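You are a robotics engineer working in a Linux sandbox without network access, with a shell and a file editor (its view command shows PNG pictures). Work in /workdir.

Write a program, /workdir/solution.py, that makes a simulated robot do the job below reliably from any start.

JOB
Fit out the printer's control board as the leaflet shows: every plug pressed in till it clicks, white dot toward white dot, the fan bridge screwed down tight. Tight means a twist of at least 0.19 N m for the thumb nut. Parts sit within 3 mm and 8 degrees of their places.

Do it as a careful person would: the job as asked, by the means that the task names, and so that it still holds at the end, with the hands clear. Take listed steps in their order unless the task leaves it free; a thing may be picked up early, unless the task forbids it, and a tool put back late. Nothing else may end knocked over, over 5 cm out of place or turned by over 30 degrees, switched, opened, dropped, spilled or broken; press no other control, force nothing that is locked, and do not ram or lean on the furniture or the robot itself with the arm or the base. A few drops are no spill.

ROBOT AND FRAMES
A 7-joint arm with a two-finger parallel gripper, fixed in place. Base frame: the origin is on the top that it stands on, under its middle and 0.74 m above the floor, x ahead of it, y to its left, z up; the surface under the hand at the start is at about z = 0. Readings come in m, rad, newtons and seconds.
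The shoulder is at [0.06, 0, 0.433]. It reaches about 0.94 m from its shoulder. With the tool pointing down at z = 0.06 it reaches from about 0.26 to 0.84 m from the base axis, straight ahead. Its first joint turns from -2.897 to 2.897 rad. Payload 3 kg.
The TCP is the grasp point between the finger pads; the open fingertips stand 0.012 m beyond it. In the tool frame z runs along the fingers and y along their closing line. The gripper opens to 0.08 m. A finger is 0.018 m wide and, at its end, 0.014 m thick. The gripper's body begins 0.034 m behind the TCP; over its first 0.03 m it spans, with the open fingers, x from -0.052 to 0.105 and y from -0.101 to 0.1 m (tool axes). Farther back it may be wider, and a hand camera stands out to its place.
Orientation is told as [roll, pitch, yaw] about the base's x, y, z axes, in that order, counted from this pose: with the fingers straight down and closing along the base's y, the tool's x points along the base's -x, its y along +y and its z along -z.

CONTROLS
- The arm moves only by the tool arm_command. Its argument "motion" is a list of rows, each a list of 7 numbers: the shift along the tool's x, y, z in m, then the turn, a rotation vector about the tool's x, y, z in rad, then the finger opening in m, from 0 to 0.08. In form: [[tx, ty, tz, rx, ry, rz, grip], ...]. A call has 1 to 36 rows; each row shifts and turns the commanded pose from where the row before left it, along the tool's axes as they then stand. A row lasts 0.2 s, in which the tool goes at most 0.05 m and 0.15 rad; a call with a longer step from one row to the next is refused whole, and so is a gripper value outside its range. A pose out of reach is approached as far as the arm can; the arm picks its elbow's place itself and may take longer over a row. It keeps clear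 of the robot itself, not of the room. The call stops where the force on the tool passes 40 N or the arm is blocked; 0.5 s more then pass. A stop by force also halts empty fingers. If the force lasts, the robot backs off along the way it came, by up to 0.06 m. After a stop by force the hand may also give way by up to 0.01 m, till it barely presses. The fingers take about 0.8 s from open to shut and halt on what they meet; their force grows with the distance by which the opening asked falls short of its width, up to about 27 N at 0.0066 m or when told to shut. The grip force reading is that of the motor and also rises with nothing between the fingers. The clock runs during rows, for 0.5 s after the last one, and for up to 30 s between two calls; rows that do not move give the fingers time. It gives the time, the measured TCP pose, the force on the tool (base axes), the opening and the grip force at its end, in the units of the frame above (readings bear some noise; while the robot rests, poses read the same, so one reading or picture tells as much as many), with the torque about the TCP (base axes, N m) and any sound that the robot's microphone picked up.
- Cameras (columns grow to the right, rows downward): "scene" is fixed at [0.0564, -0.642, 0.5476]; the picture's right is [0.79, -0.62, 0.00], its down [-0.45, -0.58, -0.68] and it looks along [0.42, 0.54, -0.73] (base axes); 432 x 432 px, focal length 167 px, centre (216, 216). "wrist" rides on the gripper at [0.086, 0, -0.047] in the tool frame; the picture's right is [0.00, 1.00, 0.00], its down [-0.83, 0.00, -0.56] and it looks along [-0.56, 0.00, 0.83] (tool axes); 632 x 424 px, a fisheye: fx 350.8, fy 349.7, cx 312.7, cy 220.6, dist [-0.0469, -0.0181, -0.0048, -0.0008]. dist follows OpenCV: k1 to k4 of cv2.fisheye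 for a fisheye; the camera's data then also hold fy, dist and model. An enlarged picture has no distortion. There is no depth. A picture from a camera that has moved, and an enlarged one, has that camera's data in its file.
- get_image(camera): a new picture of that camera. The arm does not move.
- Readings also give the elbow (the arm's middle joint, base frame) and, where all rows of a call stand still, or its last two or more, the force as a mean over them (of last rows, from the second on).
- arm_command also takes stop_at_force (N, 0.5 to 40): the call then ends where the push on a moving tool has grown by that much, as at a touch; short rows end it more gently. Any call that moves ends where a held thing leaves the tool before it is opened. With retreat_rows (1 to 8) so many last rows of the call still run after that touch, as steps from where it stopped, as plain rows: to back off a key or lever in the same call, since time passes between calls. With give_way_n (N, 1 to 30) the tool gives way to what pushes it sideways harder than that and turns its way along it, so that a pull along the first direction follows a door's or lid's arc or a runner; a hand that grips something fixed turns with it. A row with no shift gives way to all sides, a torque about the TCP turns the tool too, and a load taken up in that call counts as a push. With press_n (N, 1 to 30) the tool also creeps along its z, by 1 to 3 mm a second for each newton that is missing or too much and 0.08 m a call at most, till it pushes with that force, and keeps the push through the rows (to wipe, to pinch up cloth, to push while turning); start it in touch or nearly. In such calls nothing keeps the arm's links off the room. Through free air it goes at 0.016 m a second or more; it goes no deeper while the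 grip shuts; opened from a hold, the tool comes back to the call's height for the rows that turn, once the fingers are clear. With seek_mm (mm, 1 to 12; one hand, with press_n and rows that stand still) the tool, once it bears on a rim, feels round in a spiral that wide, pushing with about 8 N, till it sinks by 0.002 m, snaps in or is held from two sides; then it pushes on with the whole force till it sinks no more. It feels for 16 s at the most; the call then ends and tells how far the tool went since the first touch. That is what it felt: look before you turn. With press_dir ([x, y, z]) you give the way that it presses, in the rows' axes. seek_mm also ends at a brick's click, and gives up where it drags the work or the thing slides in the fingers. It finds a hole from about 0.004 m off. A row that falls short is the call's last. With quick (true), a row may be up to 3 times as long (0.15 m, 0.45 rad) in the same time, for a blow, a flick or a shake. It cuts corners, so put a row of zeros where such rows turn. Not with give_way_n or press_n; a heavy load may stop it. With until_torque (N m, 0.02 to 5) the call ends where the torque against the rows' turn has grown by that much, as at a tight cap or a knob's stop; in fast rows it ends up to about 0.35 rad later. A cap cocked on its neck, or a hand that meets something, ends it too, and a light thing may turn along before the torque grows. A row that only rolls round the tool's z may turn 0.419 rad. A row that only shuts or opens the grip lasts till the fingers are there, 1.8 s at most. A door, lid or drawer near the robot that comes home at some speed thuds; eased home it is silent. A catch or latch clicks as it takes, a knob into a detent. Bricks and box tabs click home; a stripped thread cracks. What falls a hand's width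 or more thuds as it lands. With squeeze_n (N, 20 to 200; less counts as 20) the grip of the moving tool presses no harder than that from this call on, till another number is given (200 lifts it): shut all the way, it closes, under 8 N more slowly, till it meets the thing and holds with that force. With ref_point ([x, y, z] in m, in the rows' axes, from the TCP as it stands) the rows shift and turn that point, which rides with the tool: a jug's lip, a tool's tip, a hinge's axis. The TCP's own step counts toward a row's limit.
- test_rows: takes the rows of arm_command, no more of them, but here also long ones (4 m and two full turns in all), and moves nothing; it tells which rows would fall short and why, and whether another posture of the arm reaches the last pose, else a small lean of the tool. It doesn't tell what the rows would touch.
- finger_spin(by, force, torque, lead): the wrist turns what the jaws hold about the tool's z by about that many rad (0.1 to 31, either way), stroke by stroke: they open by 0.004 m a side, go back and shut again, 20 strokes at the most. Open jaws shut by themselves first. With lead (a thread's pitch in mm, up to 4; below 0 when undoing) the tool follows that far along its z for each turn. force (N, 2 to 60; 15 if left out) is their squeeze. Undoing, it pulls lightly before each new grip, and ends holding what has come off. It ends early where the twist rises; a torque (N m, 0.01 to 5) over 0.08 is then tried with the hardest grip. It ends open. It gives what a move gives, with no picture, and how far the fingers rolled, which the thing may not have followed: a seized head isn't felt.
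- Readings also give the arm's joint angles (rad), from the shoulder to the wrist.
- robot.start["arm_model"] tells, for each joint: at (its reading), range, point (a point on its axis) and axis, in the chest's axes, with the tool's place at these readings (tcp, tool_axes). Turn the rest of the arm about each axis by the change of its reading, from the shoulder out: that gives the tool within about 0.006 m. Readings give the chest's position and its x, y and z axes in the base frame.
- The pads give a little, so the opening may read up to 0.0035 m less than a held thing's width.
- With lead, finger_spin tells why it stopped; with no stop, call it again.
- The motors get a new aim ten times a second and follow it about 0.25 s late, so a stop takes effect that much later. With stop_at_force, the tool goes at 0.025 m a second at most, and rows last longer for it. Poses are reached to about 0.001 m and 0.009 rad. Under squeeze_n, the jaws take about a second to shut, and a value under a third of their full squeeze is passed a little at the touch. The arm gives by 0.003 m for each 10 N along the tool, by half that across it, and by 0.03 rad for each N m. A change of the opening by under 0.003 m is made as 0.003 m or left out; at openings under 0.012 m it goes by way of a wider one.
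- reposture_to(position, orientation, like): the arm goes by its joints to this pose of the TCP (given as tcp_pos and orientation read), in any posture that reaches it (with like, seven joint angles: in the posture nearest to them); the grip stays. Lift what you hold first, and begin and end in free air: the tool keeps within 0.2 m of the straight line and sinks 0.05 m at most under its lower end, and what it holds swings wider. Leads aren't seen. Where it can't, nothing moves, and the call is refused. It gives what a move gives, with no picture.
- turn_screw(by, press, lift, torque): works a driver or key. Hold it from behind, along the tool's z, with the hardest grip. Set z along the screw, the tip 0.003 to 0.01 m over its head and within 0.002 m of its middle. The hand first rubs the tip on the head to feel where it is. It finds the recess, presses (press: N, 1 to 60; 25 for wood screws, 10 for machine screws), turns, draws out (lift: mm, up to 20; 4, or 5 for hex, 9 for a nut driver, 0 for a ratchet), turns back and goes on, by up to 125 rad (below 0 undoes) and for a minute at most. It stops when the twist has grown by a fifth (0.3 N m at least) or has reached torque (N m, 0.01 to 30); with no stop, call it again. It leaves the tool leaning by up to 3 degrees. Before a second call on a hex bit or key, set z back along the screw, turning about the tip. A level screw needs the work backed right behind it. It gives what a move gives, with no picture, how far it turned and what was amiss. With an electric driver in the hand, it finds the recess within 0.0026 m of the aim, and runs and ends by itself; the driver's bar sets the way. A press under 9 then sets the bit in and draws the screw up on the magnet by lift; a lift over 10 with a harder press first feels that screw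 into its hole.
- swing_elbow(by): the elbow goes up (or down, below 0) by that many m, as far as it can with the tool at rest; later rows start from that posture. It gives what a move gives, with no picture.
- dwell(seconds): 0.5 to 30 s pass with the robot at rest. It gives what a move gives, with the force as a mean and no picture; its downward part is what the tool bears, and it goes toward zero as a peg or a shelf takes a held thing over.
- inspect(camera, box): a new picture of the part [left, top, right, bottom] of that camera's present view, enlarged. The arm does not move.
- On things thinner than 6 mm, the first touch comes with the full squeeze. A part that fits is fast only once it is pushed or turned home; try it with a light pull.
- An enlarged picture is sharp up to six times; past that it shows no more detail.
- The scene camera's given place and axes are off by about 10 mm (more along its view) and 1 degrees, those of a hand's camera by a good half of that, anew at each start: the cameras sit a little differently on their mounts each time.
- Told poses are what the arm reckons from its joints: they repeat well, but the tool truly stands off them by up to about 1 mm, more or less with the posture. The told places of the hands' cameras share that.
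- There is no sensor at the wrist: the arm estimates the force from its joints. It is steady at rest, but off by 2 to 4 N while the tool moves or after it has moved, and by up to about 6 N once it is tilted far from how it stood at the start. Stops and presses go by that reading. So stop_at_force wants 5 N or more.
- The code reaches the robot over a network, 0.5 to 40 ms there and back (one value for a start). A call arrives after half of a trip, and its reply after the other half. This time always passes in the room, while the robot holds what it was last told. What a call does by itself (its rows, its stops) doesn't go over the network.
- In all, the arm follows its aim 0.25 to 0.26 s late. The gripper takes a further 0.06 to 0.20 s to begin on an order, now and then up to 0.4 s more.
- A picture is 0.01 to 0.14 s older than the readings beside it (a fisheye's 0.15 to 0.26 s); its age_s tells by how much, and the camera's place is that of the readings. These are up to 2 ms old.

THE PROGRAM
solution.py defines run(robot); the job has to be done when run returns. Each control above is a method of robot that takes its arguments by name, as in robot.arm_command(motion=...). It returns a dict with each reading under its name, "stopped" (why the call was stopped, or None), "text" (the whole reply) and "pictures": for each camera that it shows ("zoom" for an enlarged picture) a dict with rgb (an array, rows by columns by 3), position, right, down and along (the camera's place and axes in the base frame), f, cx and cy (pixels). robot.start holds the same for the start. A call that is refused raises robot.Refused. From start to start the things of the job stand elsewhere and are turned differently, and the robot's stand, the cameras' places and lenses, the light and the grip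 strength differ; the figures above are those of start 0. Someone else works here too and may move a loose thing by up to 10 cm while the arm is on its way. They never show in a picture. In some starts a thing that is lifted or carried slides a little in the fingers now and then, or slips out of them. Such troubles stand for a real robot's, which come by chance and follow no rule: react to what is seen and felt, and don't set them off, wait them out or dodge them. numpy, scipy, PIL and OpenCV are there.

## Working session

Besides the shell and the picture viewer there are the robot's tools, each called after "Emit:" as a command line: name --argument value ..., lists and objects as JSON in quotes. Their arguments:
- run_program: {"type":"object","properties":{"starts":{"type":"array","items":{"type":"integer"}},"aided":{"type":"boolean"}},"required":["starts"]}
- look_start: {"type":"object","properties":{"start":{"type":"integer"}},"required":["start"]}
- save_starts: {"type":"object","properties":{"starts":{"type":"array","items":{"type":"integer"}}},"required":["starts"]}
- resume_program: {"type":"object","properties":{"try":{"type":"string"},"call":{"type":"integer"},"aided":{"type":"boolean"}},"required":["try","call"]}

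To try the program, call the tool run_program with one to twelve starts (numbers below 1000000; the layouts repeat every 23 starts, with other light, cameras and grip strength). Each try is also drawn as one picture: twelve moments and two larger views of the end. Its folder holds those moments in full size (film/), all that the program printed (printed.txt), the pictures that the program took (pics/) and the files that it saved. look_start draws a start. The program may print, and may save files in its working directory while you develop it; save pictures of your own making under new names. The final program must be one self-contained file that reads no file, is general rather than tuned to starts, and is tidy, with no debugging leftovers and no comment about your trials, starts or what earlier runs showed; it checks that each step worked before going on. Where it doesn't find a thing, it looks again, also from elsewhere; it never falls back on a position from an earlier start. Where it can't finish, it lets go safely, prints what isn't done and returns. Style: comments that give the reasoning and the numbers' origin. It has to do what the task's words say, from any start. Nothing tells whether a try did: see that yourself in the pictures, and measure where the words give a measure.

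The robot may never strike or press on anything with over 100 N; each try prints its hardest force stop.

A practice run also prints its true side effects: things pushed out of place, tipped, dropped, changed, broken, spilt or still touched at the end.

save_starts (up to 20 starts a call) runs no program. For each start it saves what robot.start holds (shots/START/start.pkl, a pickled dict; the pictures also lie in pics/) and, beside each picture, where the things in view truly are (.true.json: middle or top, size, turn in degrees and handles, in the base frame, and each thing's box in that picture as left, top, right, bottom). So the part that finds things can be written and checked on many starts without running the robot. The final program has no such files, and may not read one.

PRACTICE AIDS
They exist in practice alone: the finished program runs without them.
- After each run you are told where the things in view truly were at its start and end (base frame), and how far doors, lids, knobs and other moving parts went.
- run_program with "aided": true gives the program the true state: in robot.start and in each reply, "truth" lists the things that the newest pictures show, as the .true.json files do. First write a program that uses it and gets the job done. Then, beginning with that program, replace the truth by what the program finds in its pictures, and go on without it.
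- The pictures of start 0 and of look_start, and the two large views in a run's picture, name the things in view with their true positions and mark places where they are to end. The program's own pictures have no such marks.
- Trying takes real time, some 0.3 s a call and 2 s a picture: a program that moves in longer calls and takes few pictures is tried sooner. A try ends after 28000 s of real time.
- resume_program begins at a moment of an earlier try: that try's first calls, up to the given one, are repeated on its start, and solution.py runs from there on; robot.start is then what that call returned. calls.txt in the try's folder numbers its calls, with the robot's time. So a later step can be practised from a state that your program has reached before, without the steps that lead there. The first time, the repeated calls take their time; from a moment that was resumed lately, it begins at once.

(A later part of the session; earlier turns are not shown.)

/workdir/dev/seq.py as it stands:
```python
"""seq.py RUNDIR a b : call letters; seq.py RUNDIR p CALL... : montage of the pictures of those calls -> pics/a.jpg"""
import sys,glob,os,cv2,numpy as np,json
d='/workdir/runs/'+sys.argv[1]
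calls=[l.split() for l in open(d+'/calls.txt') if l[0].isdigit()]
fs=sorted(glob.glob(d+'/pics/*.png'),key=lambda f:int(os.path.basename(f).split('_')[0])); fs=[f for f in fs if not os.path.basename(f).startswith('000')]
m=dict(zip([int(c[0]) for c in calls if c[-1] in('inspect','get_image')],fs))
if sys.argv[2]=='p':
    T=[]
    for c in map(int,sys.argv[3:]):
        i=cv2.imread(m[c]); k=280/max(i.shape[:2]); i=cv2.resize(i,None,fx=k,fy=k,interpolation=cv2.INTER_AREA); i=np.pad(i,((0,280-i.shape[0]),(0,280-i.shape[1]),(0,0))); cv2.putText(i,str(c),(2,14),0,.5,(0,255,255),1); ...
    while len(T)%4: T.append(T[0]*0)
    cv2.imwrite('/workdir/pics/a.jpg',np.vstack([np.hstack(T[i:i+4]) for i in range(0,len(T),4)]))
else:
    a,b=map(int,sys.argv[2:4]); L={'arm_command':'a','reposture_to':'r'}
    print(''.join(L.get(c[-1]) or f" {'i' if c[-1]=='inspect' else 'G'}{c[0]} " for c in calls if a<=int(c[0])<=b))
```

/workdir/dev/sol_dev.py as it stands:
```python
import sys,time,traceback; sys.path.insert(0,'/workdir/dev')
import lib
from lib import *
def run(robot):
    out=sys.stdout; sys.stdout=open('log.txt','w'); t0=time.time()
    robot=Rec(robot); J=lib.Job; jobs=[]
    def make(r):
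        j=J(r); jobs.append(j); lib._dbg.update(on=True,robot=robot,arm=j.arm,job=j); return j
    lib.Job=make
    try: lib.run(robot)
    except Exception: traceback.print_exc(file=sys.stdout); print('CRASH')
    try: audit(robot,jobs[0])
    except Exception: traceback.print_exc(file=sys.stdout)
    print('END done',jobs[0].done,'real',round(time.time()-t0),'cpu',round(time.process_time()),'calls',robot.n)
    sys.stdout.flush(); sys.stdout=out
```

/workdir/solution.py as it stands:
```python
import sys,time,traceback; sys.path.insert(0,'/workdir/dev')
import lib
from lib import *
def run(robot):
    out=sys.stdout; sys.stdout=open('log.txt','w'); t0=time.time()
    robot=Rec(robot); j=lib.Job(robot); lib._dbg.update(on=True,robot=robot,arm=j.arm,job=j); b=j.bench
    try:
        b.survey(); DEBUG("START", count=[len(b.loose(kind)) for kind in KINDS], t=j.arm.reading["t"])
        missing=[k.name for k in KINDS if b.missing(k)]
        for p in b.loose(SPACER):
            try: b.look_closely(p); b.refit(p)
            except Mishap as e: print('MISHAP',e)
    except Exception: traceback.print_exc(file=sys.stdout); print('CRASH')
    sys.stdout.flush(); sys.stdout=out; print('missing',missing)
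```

```bash
cd /workdir && for d in runs/057_*; do echo -n "$d: "; grep -E "(examine|refit) spacer" $d/log.txt | sed -E 's/.*(examine|refit).*ratings=\[([^]]*)\].*/\1 \2;/' | tr '\n' ' '; echo; done; python dev/build.py final && python dev/lint.py solution.py; cp solution.py dev/final_v5.py; cp -r src dev/src_v5; diff dev/final_v4.py dev/final_v5.py
```

```text
runs/057_start1000: examine 1.38; examine 0.58; examine 0.63; examine 0.65; examine 0.59; examine 0.61; examine 1.49; refit 1.68 1.68; refit 1.81 1.81; 
runs/057_start1001: examine 1.65; examine 0.6; examine 0.74; examine 0.68; examine 0.62; examine 1.63; refit 1.66 1.66; refit 1.76 1.76; 
runs/057_start1002: examine 0.66; examine 1.61; examine 0.64; examine 0.81; examine 0.61; examine 1.6; refit 1.71 1.71; refit 1.78 1.78; 
runs/057_start1003: examine 0.59; examine 0.6; examine 0.59; examine 0.59; examine 1.63; examine 1.64; refit 1.61 1.61; refit 1.73 1.73; 
runs/057_start1004: examine 1.49; examine 0.61; examine 0.64; examine 1.67; refit 1.74 1.74; refit 1.86 1.86; 
runs/057_start1005: examine 1.62; examine 1.68; refit 1.52 1.52; refit 1.85 1.85; 
runs/057_start1009: examine 0.62; examine 0.85; examine 1.63; examine 0.95; examine 0.68; examine 0.72; examine 0.71; examine 0.45; examine 1.66; refit 1.81 1.81; refit 1.63 1.63; 
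runs/057_start1024: examine 1.64; examine 0.65; examine 1.66; refit 1.73 1.73; refit 1.75 1.75; 
runs/057_start1032: examine 0.62; examine 1.68; examine 0.79; examine 0.67; examine 0.69; examine 0.41; examine 1.69; refit 1.76 1.76; refit 1.56 1.56; 
runs/057_start1047: examine 1.67; examine 0.61; examine 0.52; examine 1.66; refit 1.67 1.67; refit 1.81 1.81; 
runs/057_start1055: examine 0.6; examine 0.53; examine 1.61; examine 0.92; examine 0.68; examine 0.7; examine 0.61; examine 0.71; examine 0.65; examine 0.59; examine 0.67; examine 0.69; examine 1.67; refit 1.8 1.8; refit 1.59 1.59; 
runs/057_start158: examine 0.63; examine 1.55; examine 1.64; refit 1.76 1.76; refit 1.72 1.72; 
2524 lines
unused {'run'}
score undefined {'views', 'tests', 'frame'}
by_edges undefined {'kind', 'point', 'floor', 'view'}
look_at unused {'camera'}
1014a1015
>         self.balances = [self.wide.gains]   # from all wide pictures, as glare on the table can spoil a single one
1232a1234
>             self.balances.append(white_balance(picture["rgb"]))
1239c1241
<         view = View(picture, self.mount, self.wide.gains)
---
>         view = View(picture, self.mount, np.median(self.balances, axis=0))
```

Emit:
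run_program --starts '[160,161,162,163,164,165,166,167,168,169,170,181]' --aided false

```text
start 160: the program ran to its end; ended at 1479 s after 874 calls; force stops 0; side effects: none; picture: runs/058_start160/film.png
truly, at the start (base frame, m): fan bridge middle [0.5, 0.068, 0.007], turned 0.0 degrees; white spacer middle [0.299, 0.035, 0.017], turned 30.0 degrees; white spacer middle [0.76, -0.072, 0.017], turned 72.0 degrees; blue motor driver middle [0.42, 0.305, 0.008], turned 78.0 degrees; blue motor driver middle [0.364, -0.05, 0.008], turned -25.0 degrees; blue motor driver middle [0.301, -0.037, 0.008], turned 165.0 degrees; blue motor driver middle [0.311, 0.301, 0.008], turned 17.0 degrees; gold motor driver middle [0.382, 0.116, 0.012], turned -49.0 degrees; green terminal plug middle [0.778, 0.1, 0.014], turned -136.0 degrees; green terminal plug middle [0.712, 0.252, 0.008], turned -23.0 degrees; red fuse middle [0.6, 0.002, 0.003], turned 86.0 degrees; yellow fuse middle [0.586, 0.105, 0.005], turned -90.0 degrees; orange relay middle [0.538, 0.104, 0.011], turned -97.0 degrees; wireless module middle [0.822, 0.133, 0.026], turned 2.0 degrees; teal firmware stick middle [0.8, 0.062, 0.027], turned 2.0 degrees; thumb nut middle [0.44, -0.04, 0.007], turned 120.0 degrees
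truly, at the end (base frame, m): fan bridge middle [0.501, 0.234, 0.053], turned 0.0 degrees; white spacer middle [0.597, 0.235, 0.028], turned 108.0 degrees; blue motor driver middle [0.436, 0.235, 0.023], turned 0.0 degrees; blue motor driver middle [0.5, 0.235, 0.023], turned 0.0 degrees; blue motor driver middle [0.468, 0.235, 0.023], turned 0.0 degrees; green terminal plug middle [0.46, 0.16, 0.023], turned 1.0 degrees; green terminal plug middle [0.434, 0.16, 0.022], turned 0.0 degrees; green terminal plug middle [0.408, 0.16, 0.022], turned 0.0 degrees; red fuse middle [0.488, 0.16, 0.021], turned 0.0 degrees; yellow fuse middle [0.51, 0.16, 0.021], turned 0.0 degrees; orange relay middle [0.538, 0.16, 0.023], turned 0.0 degrees; wireless module middle [0.569, 0.16, 0.031], turned 0.0 degrees; teal firmware stick middle [0.594, 0.16, 0.032], turned 0.0 degrees; thumb nut middle [0.404, 0.235, 0.056], turned -106.0 degrees; thumb nut middle [0.596, 0.235, 0.057], turned 9.0 degrees; plug holder middle [0.753, 0.095, 0.006], turned 2.0 degrees

start 161: the program ran to its end; ended at 1352 s after 830 calls; force stops 0; side effects: none; picture: runs/058_start161/film.png
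truly, at the start (base frame, m): fan bridge middle [0.331, -0.376, 0.007], turned -45.0 degrees; white spacer middle [0.411, -0.045, 0.017], turned -120.0 degrees; white spacer middle [0.495, -0.465, 0.017], turned 52.0 degrees; blue motor driver middle [0.222, -0.271, 0.008], turned 120.0 degrees; blue motor driver middle [0.339, -0.178, 0.011], turned 153.0 degrees; blue motor driver middle [0.293, -0.046, 0.008], turned -70.0 degrees; blue motor driver middle [0.171, -0.203, 0.014], turned -59.0 degrees; gold motor driver middle [0.371, -0.142, 0.009], turned 135.0 degrees; green terminal plug middle [0.233, -0.466, 0.008], turned 148.0 degrees; green terminal plug middle [0.577, -0.649, 0.008], turned -82.0 degrees; green terminal plug middle [0.288, -0.58, 0.008], turned -158.0 degrees; red fuse middle [0.477, -0.518, 0.003], turned -81.0 degrees; yellow fuse middle [0.536, -0.25, 0.003], turned 57.0 degrees; orange relay middle [0.245, 0.028, 0.009], turned 149.0 degrees; wireless module middle [0.694, -0.477, 0.026], turned -50.0 degrees; teal firmware stick middle [0.625, -0.502, 0.027], turned -50.0 degrees
truly, at the end (base frame, m): fan bridge middle [0.45, -0.258, 0.052], turned -45.0 degrees; blue motor driver middle [0.426, -0.235, 0.023], turned -45.0 degrees; blue motor driver middle [0.404, -0.213, 0.023], turned -45.0 degrees; blue motor driver middle [0.449, -0.258, 0.023], turned -45.0 degrees; green terminal plug middle [0.331, -0.246, 0.022], turned -46.0 degrees; green terminal plug middle [0.368, -0.283, 0.022], turned -46.0 degrees; green terminal plug middle [0.349, -0.264, 0.022], turned -47.0 degrees; red fuse middle [0.387, -0.302, 0.022], turned -46.0 degrees; yellow fuse middle [0.403, -0.318, 0.021], turned -45.0 degrees; orange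 relay middle [0.423, -0.338, 0.023], turned -45.0 degrees; wireless module middle [0.445, -0.36, 0.031], turned -45.0 degrees; teal firmware stick middle [0.463, -0.377, 0.032], turned -45.0 degrees; thumb nut middle [0.517, -0.326, 0.056], turned 54.0 degrees; thumb nut middle [0.381, -0.19, 0.057], turned 78.0 degrees; plug holder middle [0.623, -0.445, 0.006], turned -50.0 degrees; leaflet middle [0.667, -0.155, 0.133], turned -34.0 degrees

start 162: the program ran to its end; ended at 1696 s after 1058 calls; force stops 1, the hardest at 58 N; side effects: none; picture: runs/058_start162/film.png
truly, at the start (base frame, m): fan bridge middle [0.419, 0.085, 0.007], turned -90.0 degrees; white spacer middle [0.277, 0.374, 0.017], turned 114.0 degrees; white spacer middle [0.575, 0.07, 0.017], turned -114.0 degrees; blue motor driver middle [0.347, 0.141, 0.008], turned 29.0 degrees; blue motor driver middle [0.599, 0.171, 0.008], turned 90.0 degrees; blue motor driver middle [0.371, 0.244, 0.012], turned -118.0 degrees; blue motor driver middle [0.264, 0.083, 0.008], turned 19.0 degrees; gold motor driver middle [0.299, 0.434, 0.008], turned 26.0 degrees; green terminal plug middle [0.665, 0.106, 0.008], turned -43.0 degrees; green terminal plug middle [0.856, 0.16, 0.008], turned -34.0 degrees; green terminal plug middle [0.552, 0.133, 0.008], turned -113.0 degrees; red fuse middle [0.494, 0.104, 0.003], turned 40.0 degrees; yellow fuse middle [0.745, 0.271, 0.009], turned 29.0 degrees; orange relay middle [0.34, 0.505, 0.009], turned -98.0 degrees; wireless module middle [0.831, 0.3, 0.026], turned 2.0 degrees; teal firmware stick middle [0.808, 0.23, 0.027], turned 2.0 degrees
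truly, at the end (base frame, m): fan bridge middle [0.5, 0.335, 0.052], turned 0.0 degrees; white spacer middle [0.596, 0.335, 0.028], turned -105.0 degrees; green terminal plug middle [0.434, 0.26, 0.022], turned 0.0 degrees; green terminal plug middle [0.46, 0.26, 0.022], turned 0.0 degrees; green terminal plug middle [0.408, 0.26, 0.022], turned 0.0 degrees; red fuse middle [0.488, 0.26, 0.021], turned 0.0 degrees; yellow fuse middle [0.51, 0.26, 0.021], turned 0.0 degrees; orange relay middle [0.538, 0.26, 0.023], turned 0.0 degrees; wireless module middle [0.57, 0.26, 0.031], turned 0.0 degrees; teal firmware stick middle [0.594, 0.26, 0.032], turned 0.0 degrees; thumb nut middle [0.404, 0.335, 0.056], turned 157.0 degrees; thumb nut middle [0.596, 0.335, 0.056], turned -97.0 degrees; leaflet middle [0.625, 0.53, 0.133], turned -15.0 degrees; plug holder middle [0.754, 0.302, 0.006], turned -26.0 degrees; driver holder middle [0.24, 0.27, 0.006], turned 0.0 degrees

start 163: the program ran to its end; ended at 1382 s after 862 calls; force stops 0; side effects: none; picture: runs/058_start163/film.png
truly, at the start (base frame, m): fan bridge middle [0.366, -0.27, 0.007], turned -45.0 degrees; white spacer middle [0.452, -0.383, 0.017], turned -154.0 degrees; white spacer middle [0.628, -0.174, 0.017], turned 142.0 degrees; blue motor driver middle [0.378, 0.074, 0.008], turned -59.0 degrees; blue motor driver middle [0.377, -0.372, 0.008], turned 80.0 degrees; blue motor driver middle [0.5, -0.047, 0.008], turned -106.0 degrees; blue motor driver middle [0.218, -0.122, 0.008], turned 165.0 degrees; gold motor driver middle [0.3, -0.364, 0.008], turned -95.0 degrees; green terminal plug middle [0.632, -0.239, 0.008], turned -46.0 degrees; green terminal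 plug middle [0.471, -0.423, 0.008], turned -123.0 degrees; green terminal plug middle [0.729, -0.245, 0.008], turned 79.0 degrees; red fuse middle [0.706, -0.468, 0.005], turned -87.0 degrees; yellow fuse middle [0.513, -0.386, 0.003], turned -148.0 degrees; orange relay middle [0.168, -0.138, 0.009], turned 21.0 degrees; wireless module middle [0.713, -0.414, 0.026], turned -46.0 degrees; teal firmware stick middle [0.645, -0.444, 0.027], turned -46.0 degrees
truly, at the end (base frame, m): fan bridge middle [0.485, -0.152, 0.052], turned -45.0 degrees; blue motor driver middle [0.462, -0.129, 0.023], turned -44.0 degrees; blue motor driver middle [0.484, -0.152, 0.023], turned -45.0 degrees; blue motor driver middle [0.439, -0.107, 0.023], turned -44.0 degrees; green terminal plug middle [0.366, -0.14, 0.022], turned -45.0 degrees; green terminal plug middle [0.385, -0.158, 0.022], turned -45.0 degrees; green terminal plug middle [0.403, -0.177, 0.022], turned -45.0 degrees; red fuse middle [0.423, -0.196, 0.021], turned -46.0 degrees; yellow fuse middle [0.439, -0.212, 0.021], turned -46.0 degrees; orange relay middle [0.458, -0.232, 0.023], turned -45.0 degrees; wireless module middle [0.48, -0.254, 0.031], turned -45.0 degrees; teal firmware stick middle [0.498, -0.272, 0.032], turned -45.0 degrees; thumb nut middle [0.417, -0.084, 0.056], turned 119.0 degrees; thumb nut middle [0.552, -0.22, 0.056], turned -44.0 degrees; plug holder middle [0.639, -0.387, 0.006], turned -47.0 degrees; leaflet middle [0.557, 0.106, 0.133], turned -47.0 degrees

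start 164: the program ran to its end; ended at 1338 s after 810 calls; force stops 0; side effects: none; picture: runs/058_start164/film.png
truly, at the start (base frame, m): fan bridge middle [0.383, 0.151, 0.007], turned 3.0 degrees; white spacer middle [0.395, 0.092, 0.017], turned 43.0 degrees; white spacer middle [0.517, 0.418, 0.017], turned 123.0 degrees; blue motor driver middle [0.368, 0.383, 0.012], turned 175.0 degrees; blue motor driver middle [0.348, 0.059, 0.008], turned -81.0 degrees; blue motor driver middle [0.239, 0.401, 0.008], turned 105.0 degrees; blue motor driver middle [0.147, 0.414, 0.008], turned -130.0 degrees; gold motor driver middle [0.274, 0.321, 0.012], turned -93.0 degrees; green terminal plug middle [0.546, 0.017, 0.008], turned 0.0 degrees; green terminal plug middle [0.521, 0.378, 0.012], turned 17.0 degrees; green terminal plug middle [0.62, 0.323, 0.014], turned 139.0 degrees; red fuse middle [0.566, 0.269, 0.009], turned -173.0 degrees; yellow fuse middle [0.785, 0.244, 0.003], turned -28.0 degrees; orange relay middle [0.285, 0.064, 0.009], turned 125.0 degrees; wireless module middle [0.73, 0.305, 0.026], turned 0.0 degrees; teal firmware stick middle [0.705, 0.235, 0.027], turned 0.0 degrees
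truly, at the end (base frame, m): fan bridge middle [0.401, 0.335, 0.052], turned 0.0 degrees; blue motor driver middle [0.336, 0.335, 0.023], turned 0.0 degrees; blue motor driver middle [0.368, 0.335, 0.023], turned 0.0 degrees; blue motor driver middle [0.4, 0.335, 0.023], turned 0.0 degrees; green terminal plug middle [0.36, 0.26, 0.023], turned 1.0 degrees; green terminal plug middle [0.308, 0.26, 0.022], turned 0.0 degrees; green terminal plug middle [0.334, 0.26, 0.022], turned -1.0 degrees; red fuse middle [0.388, 0.26, 0.021], turned 0.0 degrees; yellow fuse middle [0.41, 0.26, 0.021], turned 0.0 degrees; orange relay middle [0.438, 0.26, 0.023], turned 0.0 degrees; wireless module middle [0.468, 0.26, 0.031], turned 1.0 degrees; teal firmware stick middle [0.494, 0.26, 0.032], turned 0.0 degrees; thumb nut middle [0.304, 0.335, 0.056], turned -73.0 degrees; thumb nut middle [0.496, 0.335, 0.056], turned 24.0 degrees; plug holder middle [0.66, 0.27, 0.006], turned 0.0 degrees; leaflet middle [0.496, 0.578, 0.133], turned -3.0 degrees

start 165: the program ran to its end; ended at 1537 s after 947 calls; force stops 0; side effects: none; picture: runs/058_start165/film.png
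truly, at the start (base frame, m): fan bridge middle [0.405, -0.234, 0.007], turned -45.0 degrees; white spacer middle [0.242, -0.07, 0.017], turned 125.0 degrees; white spacer middle [0.626, -0.411, 0.017], turned 58.0 degrees; blue motor driver middle [0.408, 0.109, 0.008], turned -177.0 degrees; blue motor driver middle [0.519, 0.007, 0.008], turned 7.0 degrees; blue motor driver middle [0.281, -0.301, 0.008], turned -85.0 degrees; blue motor driver middle [0.471, 0.074, 0.008], turned 38.0 degrees; gold motor driver middle [0.192, -0.128, 0.008], turned 132.0 degrees; green terminal plug middle [0.348, -0.36, 0.008], turned -157.0 degrees; green terminal plug middle [0.503, -0.566, 0.008], turned 26.0 degrees; green terminal plug middle [0.571, -0.355, 0.008], turned 22.0 degrees; red fuse middle [0.668, -0.463, 0.003], turned -159.0 degrees; yellow fuse middle [0.543, -0.313, 0.003], turned 46.0 degrees; orange relay middle [0.379, 0.066, 0.009], turned -48.0 degrees; wireless module middle [0.781, -0.365, 0.026], turned -44.0 degrees; teal firmware stick middle [0.714, -0.398, 0.027], turned -44.0 degrees
truly, at the end (base frame, m): fan bridge middle [0.519, -0.116, 0.052], turned -45.0 degrees; blue motor driver middle [0.52, -0.117, 0.023], turned -45.0 degrees; blue motor driver middle [0.474, -0.071, 0.023], turned -45.0 degrees; blue motor driver middle [0.497, -0.094, 0.023], turned -45.0 degrees; green terminal plug middle [0.402, -0.105, 0.022], turned -45.0 degrees; green terminal plug middle [0.438, -0.141, 0.022], turned -45.0 degrees; green terminal plug middle [0.42, -0.123, 0.022], turned -45.0 degrees; red fuse middle [0.458, -0.161, 0.021], turned -46.0 degrees; yellow fuse middle [0.474, -0.177, 0.021], turned -46.0 degrees; orange relay middle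 [0.494, -0.196, 0.023], turned -45.0 degrees; wireless module middle [0.514, -0.218, 0.031], turned -45.0 degrees; teal firmware stick middle [0.533, -0.236, 0.032], turned -45.0 degrees; thumb nut middle [0.452, -0.049, 0.056], turned -87.0 degrees; thumb nut middle [0.588, -0.184, 0.056], turned 113.0 degrees; leaflet middle [0.759, -0.005, 0.133], turned -39.0 degrees; plug holder middle [0.706, -0.341, 0.006], turned -45.0 degrees

start 166: the program ran to its end; ended at 1357 s after 815 calls; force stops 0; side effects: none; picture: runs/058_start166/film.png
truly, at the start (base frame, m): fan bridge middle [0.472, 0.305, 0.007], turned -135.0 degrees; white spacer middle [0.531, 0.483, 0.017], turned -27.0 degrees; white spacer middle [0.249, 0.09, 0.017], turned -50.0 degrees; blue motor driver middle [0.633, 0.537, 0.008], turned -23.0 degrees; blue motor driver middle [0.476, 0.421, 0.008], turned 92.0 degrees; blue motor driver middle [0.786, 0.328, 0.008], turned -75.0 degrees; blue motor driver middle [0.554, 0.338, 0.009], turned 142.0 degrees; gold motor driver middle [0.579, 0.419, 0.008], turned -45.0 degrees; green terminal plug middle [0.335, -0.127, 0.008], turned -16.0 degrees; green terminal plug middle [0.457, -0.037, 0.008], turned 168.0 degrees; green terminal plug middle [0.233, -0.072, 0.008], turned -171.0 degrees; red fuse middle [0.349, 0.274, 0.003], turned 80.0 degrees; yellow fuse middle [0.402, 0.17, 0.003], turned 146.0 degrees; orange relay middle [0.359, 0.339, 0.009], turned 145.0 degrees; wireless module middle [0.336, -0.025, 0.026], turned -135.0 degrees; teal firmware stick middle [0.304, 0.042, 0.027], turned -135.0 degrees
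truly, at the end (base frame, m): fan bridge middle [0.59, 0.187, 0.052], turned -135.0 degrees; white spacer middle [0.523, 0.12, 0.028], turned 29.0 degrees; green terminal plug middle [0.584, 0.287, 0.022], turned -135.0 degrees; green terminal plug middle [0.602, 0.305, 0.023], turned -135.0 degrees; green terminal plug middle [0.566, 0.269, 0.022], turned -136.0 degrees; red fuse middle [0.546, 0.249, 0.021], turned -135.0 degrees; yellow fuse middle [0.53, 0.233, 0.021], turned -136.0 degrees; orange relay middle [0.511, 0.214, 0.023], turned -134.0 degrees; wireless module middle [0.49, 0.193, 0.031], turned -135.0 degrees; teal firmware stick middle [0.471, 0.174, 0.032], turned -135.0 degrees; thumb nut middle [0.523, 0.119, 0.056], turned -93.0 degrees; plug holder middle [0.361, 0.049, 0.006], turned -135.0 degrees; leaflet middle [0.805, 0.053, 0.133], turned -126.0 degrees; driver holder middle [0.728, 0.417, 0.006], turned -135.0 degrees

start 167: the program ran to its end; ended at 1642 s after 1028 calls; force stops 0; side effects: none; picture: runs/058_start167/film.png
truly, at the start (base frame, m): fan bridge middle [0.344, 0.092, 0.007], turned -86.0 degrees; white spacer middle [0.467, 0.103, 0.017], turned -8.0 degrees; white spacer middle [0.603, 0.391, 0.017], turned -34.0 degrees; blue motor driver middle [0.191, 0.387, 0.008], turned 134.0 degrees; blue motor driver middle [-0.014, 0.324, 0.008], turned 161.0 degrees; blue motor driver middle [0.08, 0.368, 0.008], turned 177.0 degrees; gold motor driver middle [0.265, 0.238, 0.011], turned 144.0 degrees; green terminal plug middle [0.809, 0.186, 0.008], turned -10.0 degrees; green terminal plug middle [0.517, 0.159, 0.008], turned -170.0 degrees; green terminal plug middle [0.681,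 0.157, 0.008], turned -86.0 degrees; red fuse middle [0.366, 0.385, 0.007], turned -84.0 degrees; yellow fuse middle [0.596, 0.116, 0.003], turned -119.0 degrees; orange relay middle [0.254, 0.316, 0.009], turned -174.0 degrees; wireless module middle [0.726, 0.297, 0.026], turned -5.0 degrees; teal firmware stick middle [0.696, 0.229, 0.027], turned -5.0 degrees; thumb nut middle [0.486, 0.046, 0.007], turned -50.0 degrees
truly, at the end (base frame, m): fan bridge middle [0.4, 0.335, 0.052], turned 0.0 degrees; blue motor driver middle [0.336, 0.335, 0.023], turned 0.0 degrees; blue motor driver middle [0.4, 0.335, 0.023], turned 0.0 degrees; blue motor driver middle [0.368, 0.335, 0.023], turned 0.0 degrees; green terminal plug middle [0.36, 0.26, 0.022], turned 0.0 degrees; green terminal plug middle [0.308, 0.26, 0.022], turned 0.0 degrees; green terminal plug middle [0.334, 0.26, 0.022], turned 0.0 degrees; red fuse middle [0.388, 0.26, 0.021], turned 0.0 degrees; yellow fuse middle [0.41, 0.26, 0.021], turned 0.0 degrees; orange relay middle [0.438, 0.26, 0.023], turned 0.0 degrees; wireless module middle [0.468, 0.26, 0.031], turned 0.0 degrees; teal firmware stick middle [0.494, 0.26, 0.032], turned 180.0 degrees; thumb nut middle [0.304, 0.335, 0.056], turned 136.0 degrees; thumb nut middle [0.496, 0.335, 0.056], turned -47.0 degrees; plug holder middle [0.653, 0.267, 0.006], turned -5.0 degrees; leaflet middle [0.403, 0.569, 0.133], turned 13.0 degrees

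start 168: the program ran to its end; ended at 1468 s after 910 calls; force stops 0; side effects: none; picture: runs/058_start168/film.png
truly, at the start (base frame, m): fan bridge middle [0.0, -0.4, 0.007], turned 2.0 degrees; white spacer middle [0.358, -0.192, 0.017], turned -14.0 degrees; white spacer middle [0.176, -0.657, 0.017], turned -147.0 degrees; blue motor driver middle [0.203, -0.256, 0.015], turned -142.0 degrees; blue motor driver middle [0.077, -0.236, 0.008], turned 103.0 degrees; blue motor driver middle [0.331, -0.286, 0.008], turned -165.0 degrees; blue motor driver middle [0.138, -0.259, 0.014], turned 99.0 degrees; gold motor driver middle [0.347, -0.374, 0.009], turned -32.0 degrees; green terminal plug middle [0.345, -0.566, 0.009], turned 0.0 degrees; green terminal plug middle [0.303, -0.788, 0.014], turned -29.0 degrees; green terminal plug middle [0.089, -0.763, 0.008], turned -166.0 degrees; red fuse middle [0.193, -0.618, 0.003], turned 179.0 degrees; yellow fuse middle [0.075, -0.601, 0.003], turned 35.0 degrees; orange relay middle [0.264, -0.213, 0.012], turned -3.0 degrees; wireless module middle [0.355, -0.774, 0.026], turned -81.0 degrees; teal firmware stick middle [0.282, -0.761, 0.027], turned -81.0 degrees
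truly, at the end (base frame, m): fan bridge middle [0.285, -0.45, 0.052], turned 90.0 degrees; blue motor driver middle [0.285, -0.482, 0.023], turned -90.0 degrees; blue motor driver middle [0.285, -0.45, 0.023], turned -90.0 degrees; gold motor driver middle [0.285, -0.514, 0.023], turned -90.0 degrees; green terminal plug middle [0.21, -0.358, 0.022], turned -90.0 degrees; green terminal plug middle [0.21, -0.41, 0.022], turned -90.0 degrees; green terminal plug middle [0.21, -0.384, 0.022], turned -90.0 degrees; red fuse middle [0.21, -0.438, 0.021], turned 90.0 degrees; yellow fuse middle [0.21, -0.46, 0.021], turned -90.0 degrees; orange relay middle [0.21, -0.488, 0.023], turned -90.0 degrees; wireless module middle [0.21, -0.518, 0.031], turned -91.0 degrees; teal firmware stick middle [0.21, -0.544, 0.032], turned -90.0 degrees; thumb nut middle [0.285, -0.354, 0.056], turned 84.0 degrees; thumb nut middle [0.285, -0.546, 0.056], turned 22.0 degrees; plug holder middle [0.309, -0.711, 0.006], turned -81.0 degrees; leaflet middle [0.51, -0.333, 0.133], turned -85.0 degrees

start 169: the program ran to its end; ended at 1476 s after 896 calls; force stops 0; side effects: none; picture: runs/058_start169/film.png
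truly, at the start (base frame, m): fan bridge middle [0.394, -0.485, 0.007], turned 141.0 degrees; white spacer middle [0.368, 0.008, 0.017], turned -55.0 degrees; white spacer middle [0.832, -0.349, 0.017], turned 90.0 degrees; blue motor driver middle [0.51, -0.041, 0.008], turned 118.0 degrees; blue motor driver middle [0.274, -0.216, 0.008], turned -105.0 degrees; blue motor driver middle [0.39, 0.092, 0.008], turned -148.0 degrees; blue motor driver middle [0.473, 0.006, 0.008], turned -35.0 degrees; gold motor driver middle [0.15, -0.137, 0.008], turned -134.0 degrees; green terminal plug middle [0.498, -0.351, 0.008], turned 138.0 degrees; green terminal plug middle [0.679, -0.237, 0.008], turned 55.0 degrees; green terminal plug middle [0.692, -0.174, 0.008], turned -116.0 degrees; red fuse middle [0.598, -0.147, 0.003], turned 77.0 degrees; yellow fuse middle [0.381, -0.288, 0.003], turned 28.0 degrees; orange relay middle [0.253, -0.268, 0.009], turned 157.0 degrees; wireless module middle [0.667, -0.437, 0.026], turned -42.0 degrees; teal firmware stick middle [0.602, -0.473, 0.027], turned -42.0 degrees
truly, at the end (base frame, m): fan bridge middle [0.484, -0.152, 0.052], turned 135.0 degrees; blue motor driver middle [0.484, -0.152, 0.023], turned -45.0 degrees; blue motor driver middle [0.507, -0.175, 0.023], turned -45.0 degrees; gold motor driver middle [0.53, -0.197, 0.023], turned -46.0 degrees; green terminal plug middle [0.366, -0.14, 0.022], turned -44.0 degrees; green terminal plug middle [0.385, -0.158, 0.022], turned -46.0 degrees; green terminal plug middle [0.403, -0.177, 0.022], turned -44.0 degrees; red fuse middle [0.423, -0.196, 0.021], turned -46.0 degrees; yellow fuse middle [0.438, -0.212, 0.021], turned -47.0 degrees; orange relay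 middle [0.458, -0.232, 0.023], turned -45.0 degrees; wireless module middle [0.479, -0.253, 0.031], turned -45.0 degrees; teal firmware stick middle [0.498, -0.272, 0.032], turned -45.0 degrees; thumb nut middle [0.417, -0.084, 0.056], turned -80.0 degrees; thumb nut middle [0.552, -0.22, 0.056], turned -164.0 degrees; plug holder middle [0.591, -0.417, 0.006], turned -42.0 degrees; leaflet middle [0.653, 0.066, 0.133], turned -43.0 degrees

start 170: the program ran to its end; ended at 1366 s after 840 calls; force stops 0; side effects: none; picture: runs/058_start170/film.png
truly, at the start (base frame, m): fan bridge middle [0.527, -0.086, 0.007], turned -79.0 degrees; white spacer middle [0.294, 0.252, 0.017], turned 60.0 degrees; white spacer middle [0.631, -0.028, 0.017], turned 163.0 degrees; blue motor driver middle [0.369, -0.027, 0.008], turned 53.0 degrees; blue motor driver middle [0.375, 0.287, 0.008], turned 87.0 degrees; blue motor driver middle [0.41, 0.041, 0.008], turned 143.0 degrees; blue motor driver middle [0.366, 0.093, 0.011], turned 148.0 degrees; gold motor driver middle [0.269, 0.203, 0.008], turned -59.0 degrees; green terminal plug middle [0.662, 0.262, 0.008], turned 25.0 degrees; green terminal plug middle [0.622, 0.134, 0.012], turned 180.0 degrees; green terminal plug middle [0.642, 0.088, 0.008], turned -126.0 degrees; red fuse middle [0.426, -0.01, 0.003], turned -46.0 degrees; yellow fuse middle [0.803, -0.048, 0.003], turned -69.0 degrees; orange relay middle [0.248, 0.021, 0.015], turned -84.0 degrees; thumb nut middle [0.294, -0.078, 0.007], turned 45.0 degrees; thumb nut middle [0.656, -0.114, 0.007], turned 28.0 degrees
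truly, at the end (base frame, m): fan bridge middle [0.5, 0.185, 0.052], turned 0.0 degrees; blue motor driver middle [0.5, 0.185, 0.023], turned 0.0 degrees; blue motor driver middle [0.468, 0.185, 0.023], turned 0.0 degrees; blue motor driver middle [0.436, 0.185, 0.023], turned 0.0 degrees; green terminal plug middle [0.46, 0.11, 0.022], turned 1.0 degrees; green terminal plug middle [0.408, 0.11, 0.022], turned 0.0 degrees; green terminal plug middle [0.434, 0.11, 0.022], turned 1.0 degrees; red fuse middle [0.488, 0.11, 0.021], turned 0.0 degrees; yellow fuse middle [0.51, 0.11, 0.021], turned 1.0 degrees; orange relay middle [0.538, 0.11, 0.023], turned 0.0 degrees; wireless module middle [0.569, 0.11, 0.031], turned 0.0 degrees; teal firmware stick middle [0.594, 0.11, 0.032], turned 0.0 degrees; thumb nut middle [0.404, 0.185, 0.056], turned -160.0 degrees; thumb nut middle [0.596, 0.185, 0.056], turned 109.0 degrees; leaflet middle [0.571, 0.427, 0.133], turned -6.0 degrees; plug holder middle [0.776, 0.128, 0.006], turned -5.0 degrees

start 181: the program ran to its end; ended at 1450 s after 891 calls; force stops 0; side effects: none; picture: runs/058_start181/film.png
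truly, at the start (base frame, m): fan bridge middle [0.55, 0.282, 0.007], turned 180.0 degrees; white spacer middle [0.519, 0.353, 0.017], turned -41.0 degrees; white spacer middle [0.369, 0.044, 0.017], turned -54.0 degrees; blue motor driver middle [0.694, 0.183, 0.008], turned -103.0 degrees; blue motor driver middle [0.72, 0.07, 0.008], turned -110.0 degrees; blue motor driver middle [0.721, 0.314, 0.008], turned -56.0 degrees; blue motor driver middle [0.57, 0.049, 0.008], turned 136.0 degrees; gold motor driver middle [0.804, 0.042, 0.008], turned 129.0 degrees; green terminal plug middle [0.351, 0.398, 0.008], turned 27.0 degrees; green terminal plug middle [0.282, 0.378, 0.008], turned 103.0 degrees; red fuse middle [0.308, 0.075, 0.003], turned 58.0 degrees; yellow fuse middle [0.453, 0.372, 0.003], turned -27.0 degrees; orange relay middle [0.698, 0.134, 0.009], turned -9.0 degrees; wireless module middle [0.22, 0.181, 0.026], turned -172.0 degrees; teal firmware stick middle [0.234, 0.254, 0.027], turned -172.0 degrees; thumb nut middle [0.693, 0.367, 0.007], turned 142.0 degrees
truly, at the end (base frame, m): fan bridge middle [0.55, 0.115, 0.052], turned 180.0 degrees; white spacer middle [0.454, 0.115, 0.028], turned -53.0 degrees; green terminal plug middle [0.642, 0.19, 0.022], turned -180.0 degrees; green terminal plug middle [0.59, 0.19, 0.022], turned 180.0 degrees; green terminal plug middle [0.616, 0.19, 0.022], turned 179.0 degrees; red fuse middle [0.562, 0.19, 0.021], turned 180.0 degrees; yellow fuse middle [0.54, 0.19, 0.021], turned 179.0 degrees; orange relay middle [0.512, 0.19, 0.023], turned -180.0 degrees; wireless module middle [0.482, 0.19, 0.031], turned 180.0 degrees; teal firmware stick middle [0.456, 0.19, 0.032], turned 180.0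 degrees; thumb nut middle [0.454, 0.115, 0.056], turned 174.0 degrees; plug holder middle [0.284, 0.226, 0.006], turned -172.0 degrees; leaflet middle [0.508, -0.141, 0.133], turned 180.0 degrees; driver holder middle [0.81, 0.18, 0.006], turned 180.0 degrees
```

```bash
cd /workdir; wc -c runs/058_*/printed.txt | tail -13; ls runs/058_start162/film; grep -n -i -E "stop|force" runs/058_start162/calls.txt | head; head -5 runs/058_start162/calls.txt; python dev/seq.py 058_start162 0 1058 | fold -w 200; grep -n "^STICK\|^RADIO\|^RELAY\|FUSE =" -A3 src/p4*.py | cut -c1-200
```

```text
0 runs/058_start160/printed.txt
0 runs/058_start161/printed.txt
0 runs/058_start162/printed.txt
0 runs/058_start163/printed.txt
0 runs/058_start164/printed.txt
0 runs/058_start165/printed.txt
0 runs/058_start166/printed.txt
0 runs/058_start167/printed.txt
0 runs/058_start168/printed.txt
0 runs/058_start169/printed.txt
0 runs/058_start170/printed.txt
0 runs/058_start181/printed.txt
0 total
00_0s.png
01_49s.png
02_100s.png
03_166s.png
04_260s.png
05_410s.png
06_571s.png
07_741s.png
08_913s.png
09_1123s.png
10_1385s.png
11_1696s.png
1 0.9 s arm_command
2 3.6 s reposture_to
3 3.6 s get_image
4 3.9 s inspect
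5 7.6 s reposture_to
ar G3  i4 rr i7 r i9 rr i12 rr i15  i16 r G18  i19  i20  i21  i22  i23  i24  i25  i26  i27  i28  i29  i30  i31 rr G34  i35  i36  i37  i38  i39  i40  i41  i42  i43 rr G46  i47 r i49 aaaarrrr i58 aaaaaa
rr i67 rr i70 rrrr i75 aaaarr i82 aaaaar i89 aaaarrr i97 aaaaarr i105 aaaarrrr i114 aa i117 a i119 aaaaar i126 arrrr i132 aaaarrr i140 aaaaarr i148 aaaarrrr i157 aa i160 a i162 aaaaaar i170 arrr i175 
r i177 aaaarrrr i186 aaaaarr i194 aaaarrrr i203 aa i206 a i208 aaaaaar i216 arr i220 aaaarrrr i229 aaaaarr i237 aaaaraarr G247  i248 r i250 r i252 rrr i256 aaaaaarr G265  i266 r i268 r i270 aaaarr i27
7 aaaaarrrr i287 aaaarr i294 aaaaarr i302 aaaarrr i310 aa i313 a i315 aaaaaar i323 arr i327 rr i330 aaaar i336 aaaaarr i344 rrrr i349 aaaarrr i357 aaaaarr i365 aaaarrrr i374 aa i377 a i379 aaaaaar i38
7 arr i391 aaaarrrr i400 aaaaarrr i409 aaaarrr i417 aa i420 a i422 aaaaaar i430 arrrr i436 aaaarrrr i445 aaaaarr i453 aaaarrrr i462 aa i465 a i467 aaaaaar i475 arr i479 aaaarrrraar G491  i492 r i494 r
rr i498 aaaarr i505 aaaaarrr i514 aaaarrr i522 aa i525 a i527 aaaaaar i535 arr i539 aaaar i545 aaaaarr i553 aaaarrrr i562 aa i565 a i567 aaaaaarr i576 aaaaaar i584 aaaaaar i592 ar i595 aaaaaar G603 r 
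i605 rr i608 aaaaaar G616 r i618 rr i621 aaaaaar G629 r i631 rr i634 aaaaaar G642 r i644 r i646 aaaarrraaaar G659  i660 r i662 r i664 aaaarr i671 aaaaarrr i680 aaaarrr i688 aa i691 a i693 aaaaaarr i70
2 aaaaaar i710 aaaaaar i718 arrr i723 aaaar i729 aaaaarr i737 aaaarr i744 aaaaarrr i753 aaaarrrrr i763 aa i766 a i768 aaaaar i775 ar i778 aaaarrrraaaaaarr i795 ar G798  i799  i800 r i802 r G804  i805 
 i806  i807 r G809  i810 r G812 r G814 rr G817  i818  i819  i820 r i822 aaaarr i829 aa i832 a i834 aaaaaaaaaaaaaarr i851 aaaaaar i859 ar i862 aaaarrr i870 aa i873 a i875 aaaaaar i883 ar i886 rr i889 r
 i891 rrraaaarr i901 raa i905 a i907 aaaarr i914 r i916 aaaarrrr i925 aa i928 a i930 aaaaaaarr i940 aaaarrrr i949 raa i953 a i955 aaaarr i962 aaaarrrrr i972 aa i975 a i977 aaaaaaaaraaaaaaaaaaaaaaaaaar
aaaar i1011 aaaarrrr i1020 aa i1023 a i1025 aaaaaaaaraaaaaaaaaaaaaaaaaaraaaar
62:RELAY = Kind("relay", "orange",
63-             [("black", keyed_foot(12, 16, 5.9, 3)), ("orange", block(17, 22, 5.9, 23.8, bevel=0.8))],
64-             [(12, 16, 0, 5.9, 0), (17, 22, 5.9, 23.8, 0)], lean=10, mark=pose(p=(5.5, 8, 23.8)), cube=True)
65:RADIO = Kind("wireless module", "blue",
66-             [("black", keyed_foot(6, 19, 7.9, 2)), ("blue", block(1.6, 24, 7.9, 39.9)),
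67-              ("white", block(2.6, 21.2, 10.2, 29.4, -2.0, bevel=0.5)), ("black", block(2.6, 20.2, 10.4, 29.4, 2.0)),
68-              *[("yellow", block(0.1, 1.2, 32, 38, -0.85, y)) for y in np.arange(-8.6, 4, 3)]],
--
71:STICK = Kind("firmware stick", "teal",
72-             [("white", block(4.4, 12.1, 0, 12.4)),
73-              ("teal", stack((rounded(8.3, 18, 3), 12.4), (rounded(8.3, 18, 3), 40.4), (rounded(5.3, 15, 1.5), 42)))],
74-             [(4.4, 12.1, 0, 12.4, 0), (8.3, 18, 12.4, 42, 0)], turns=(0, 180))
```

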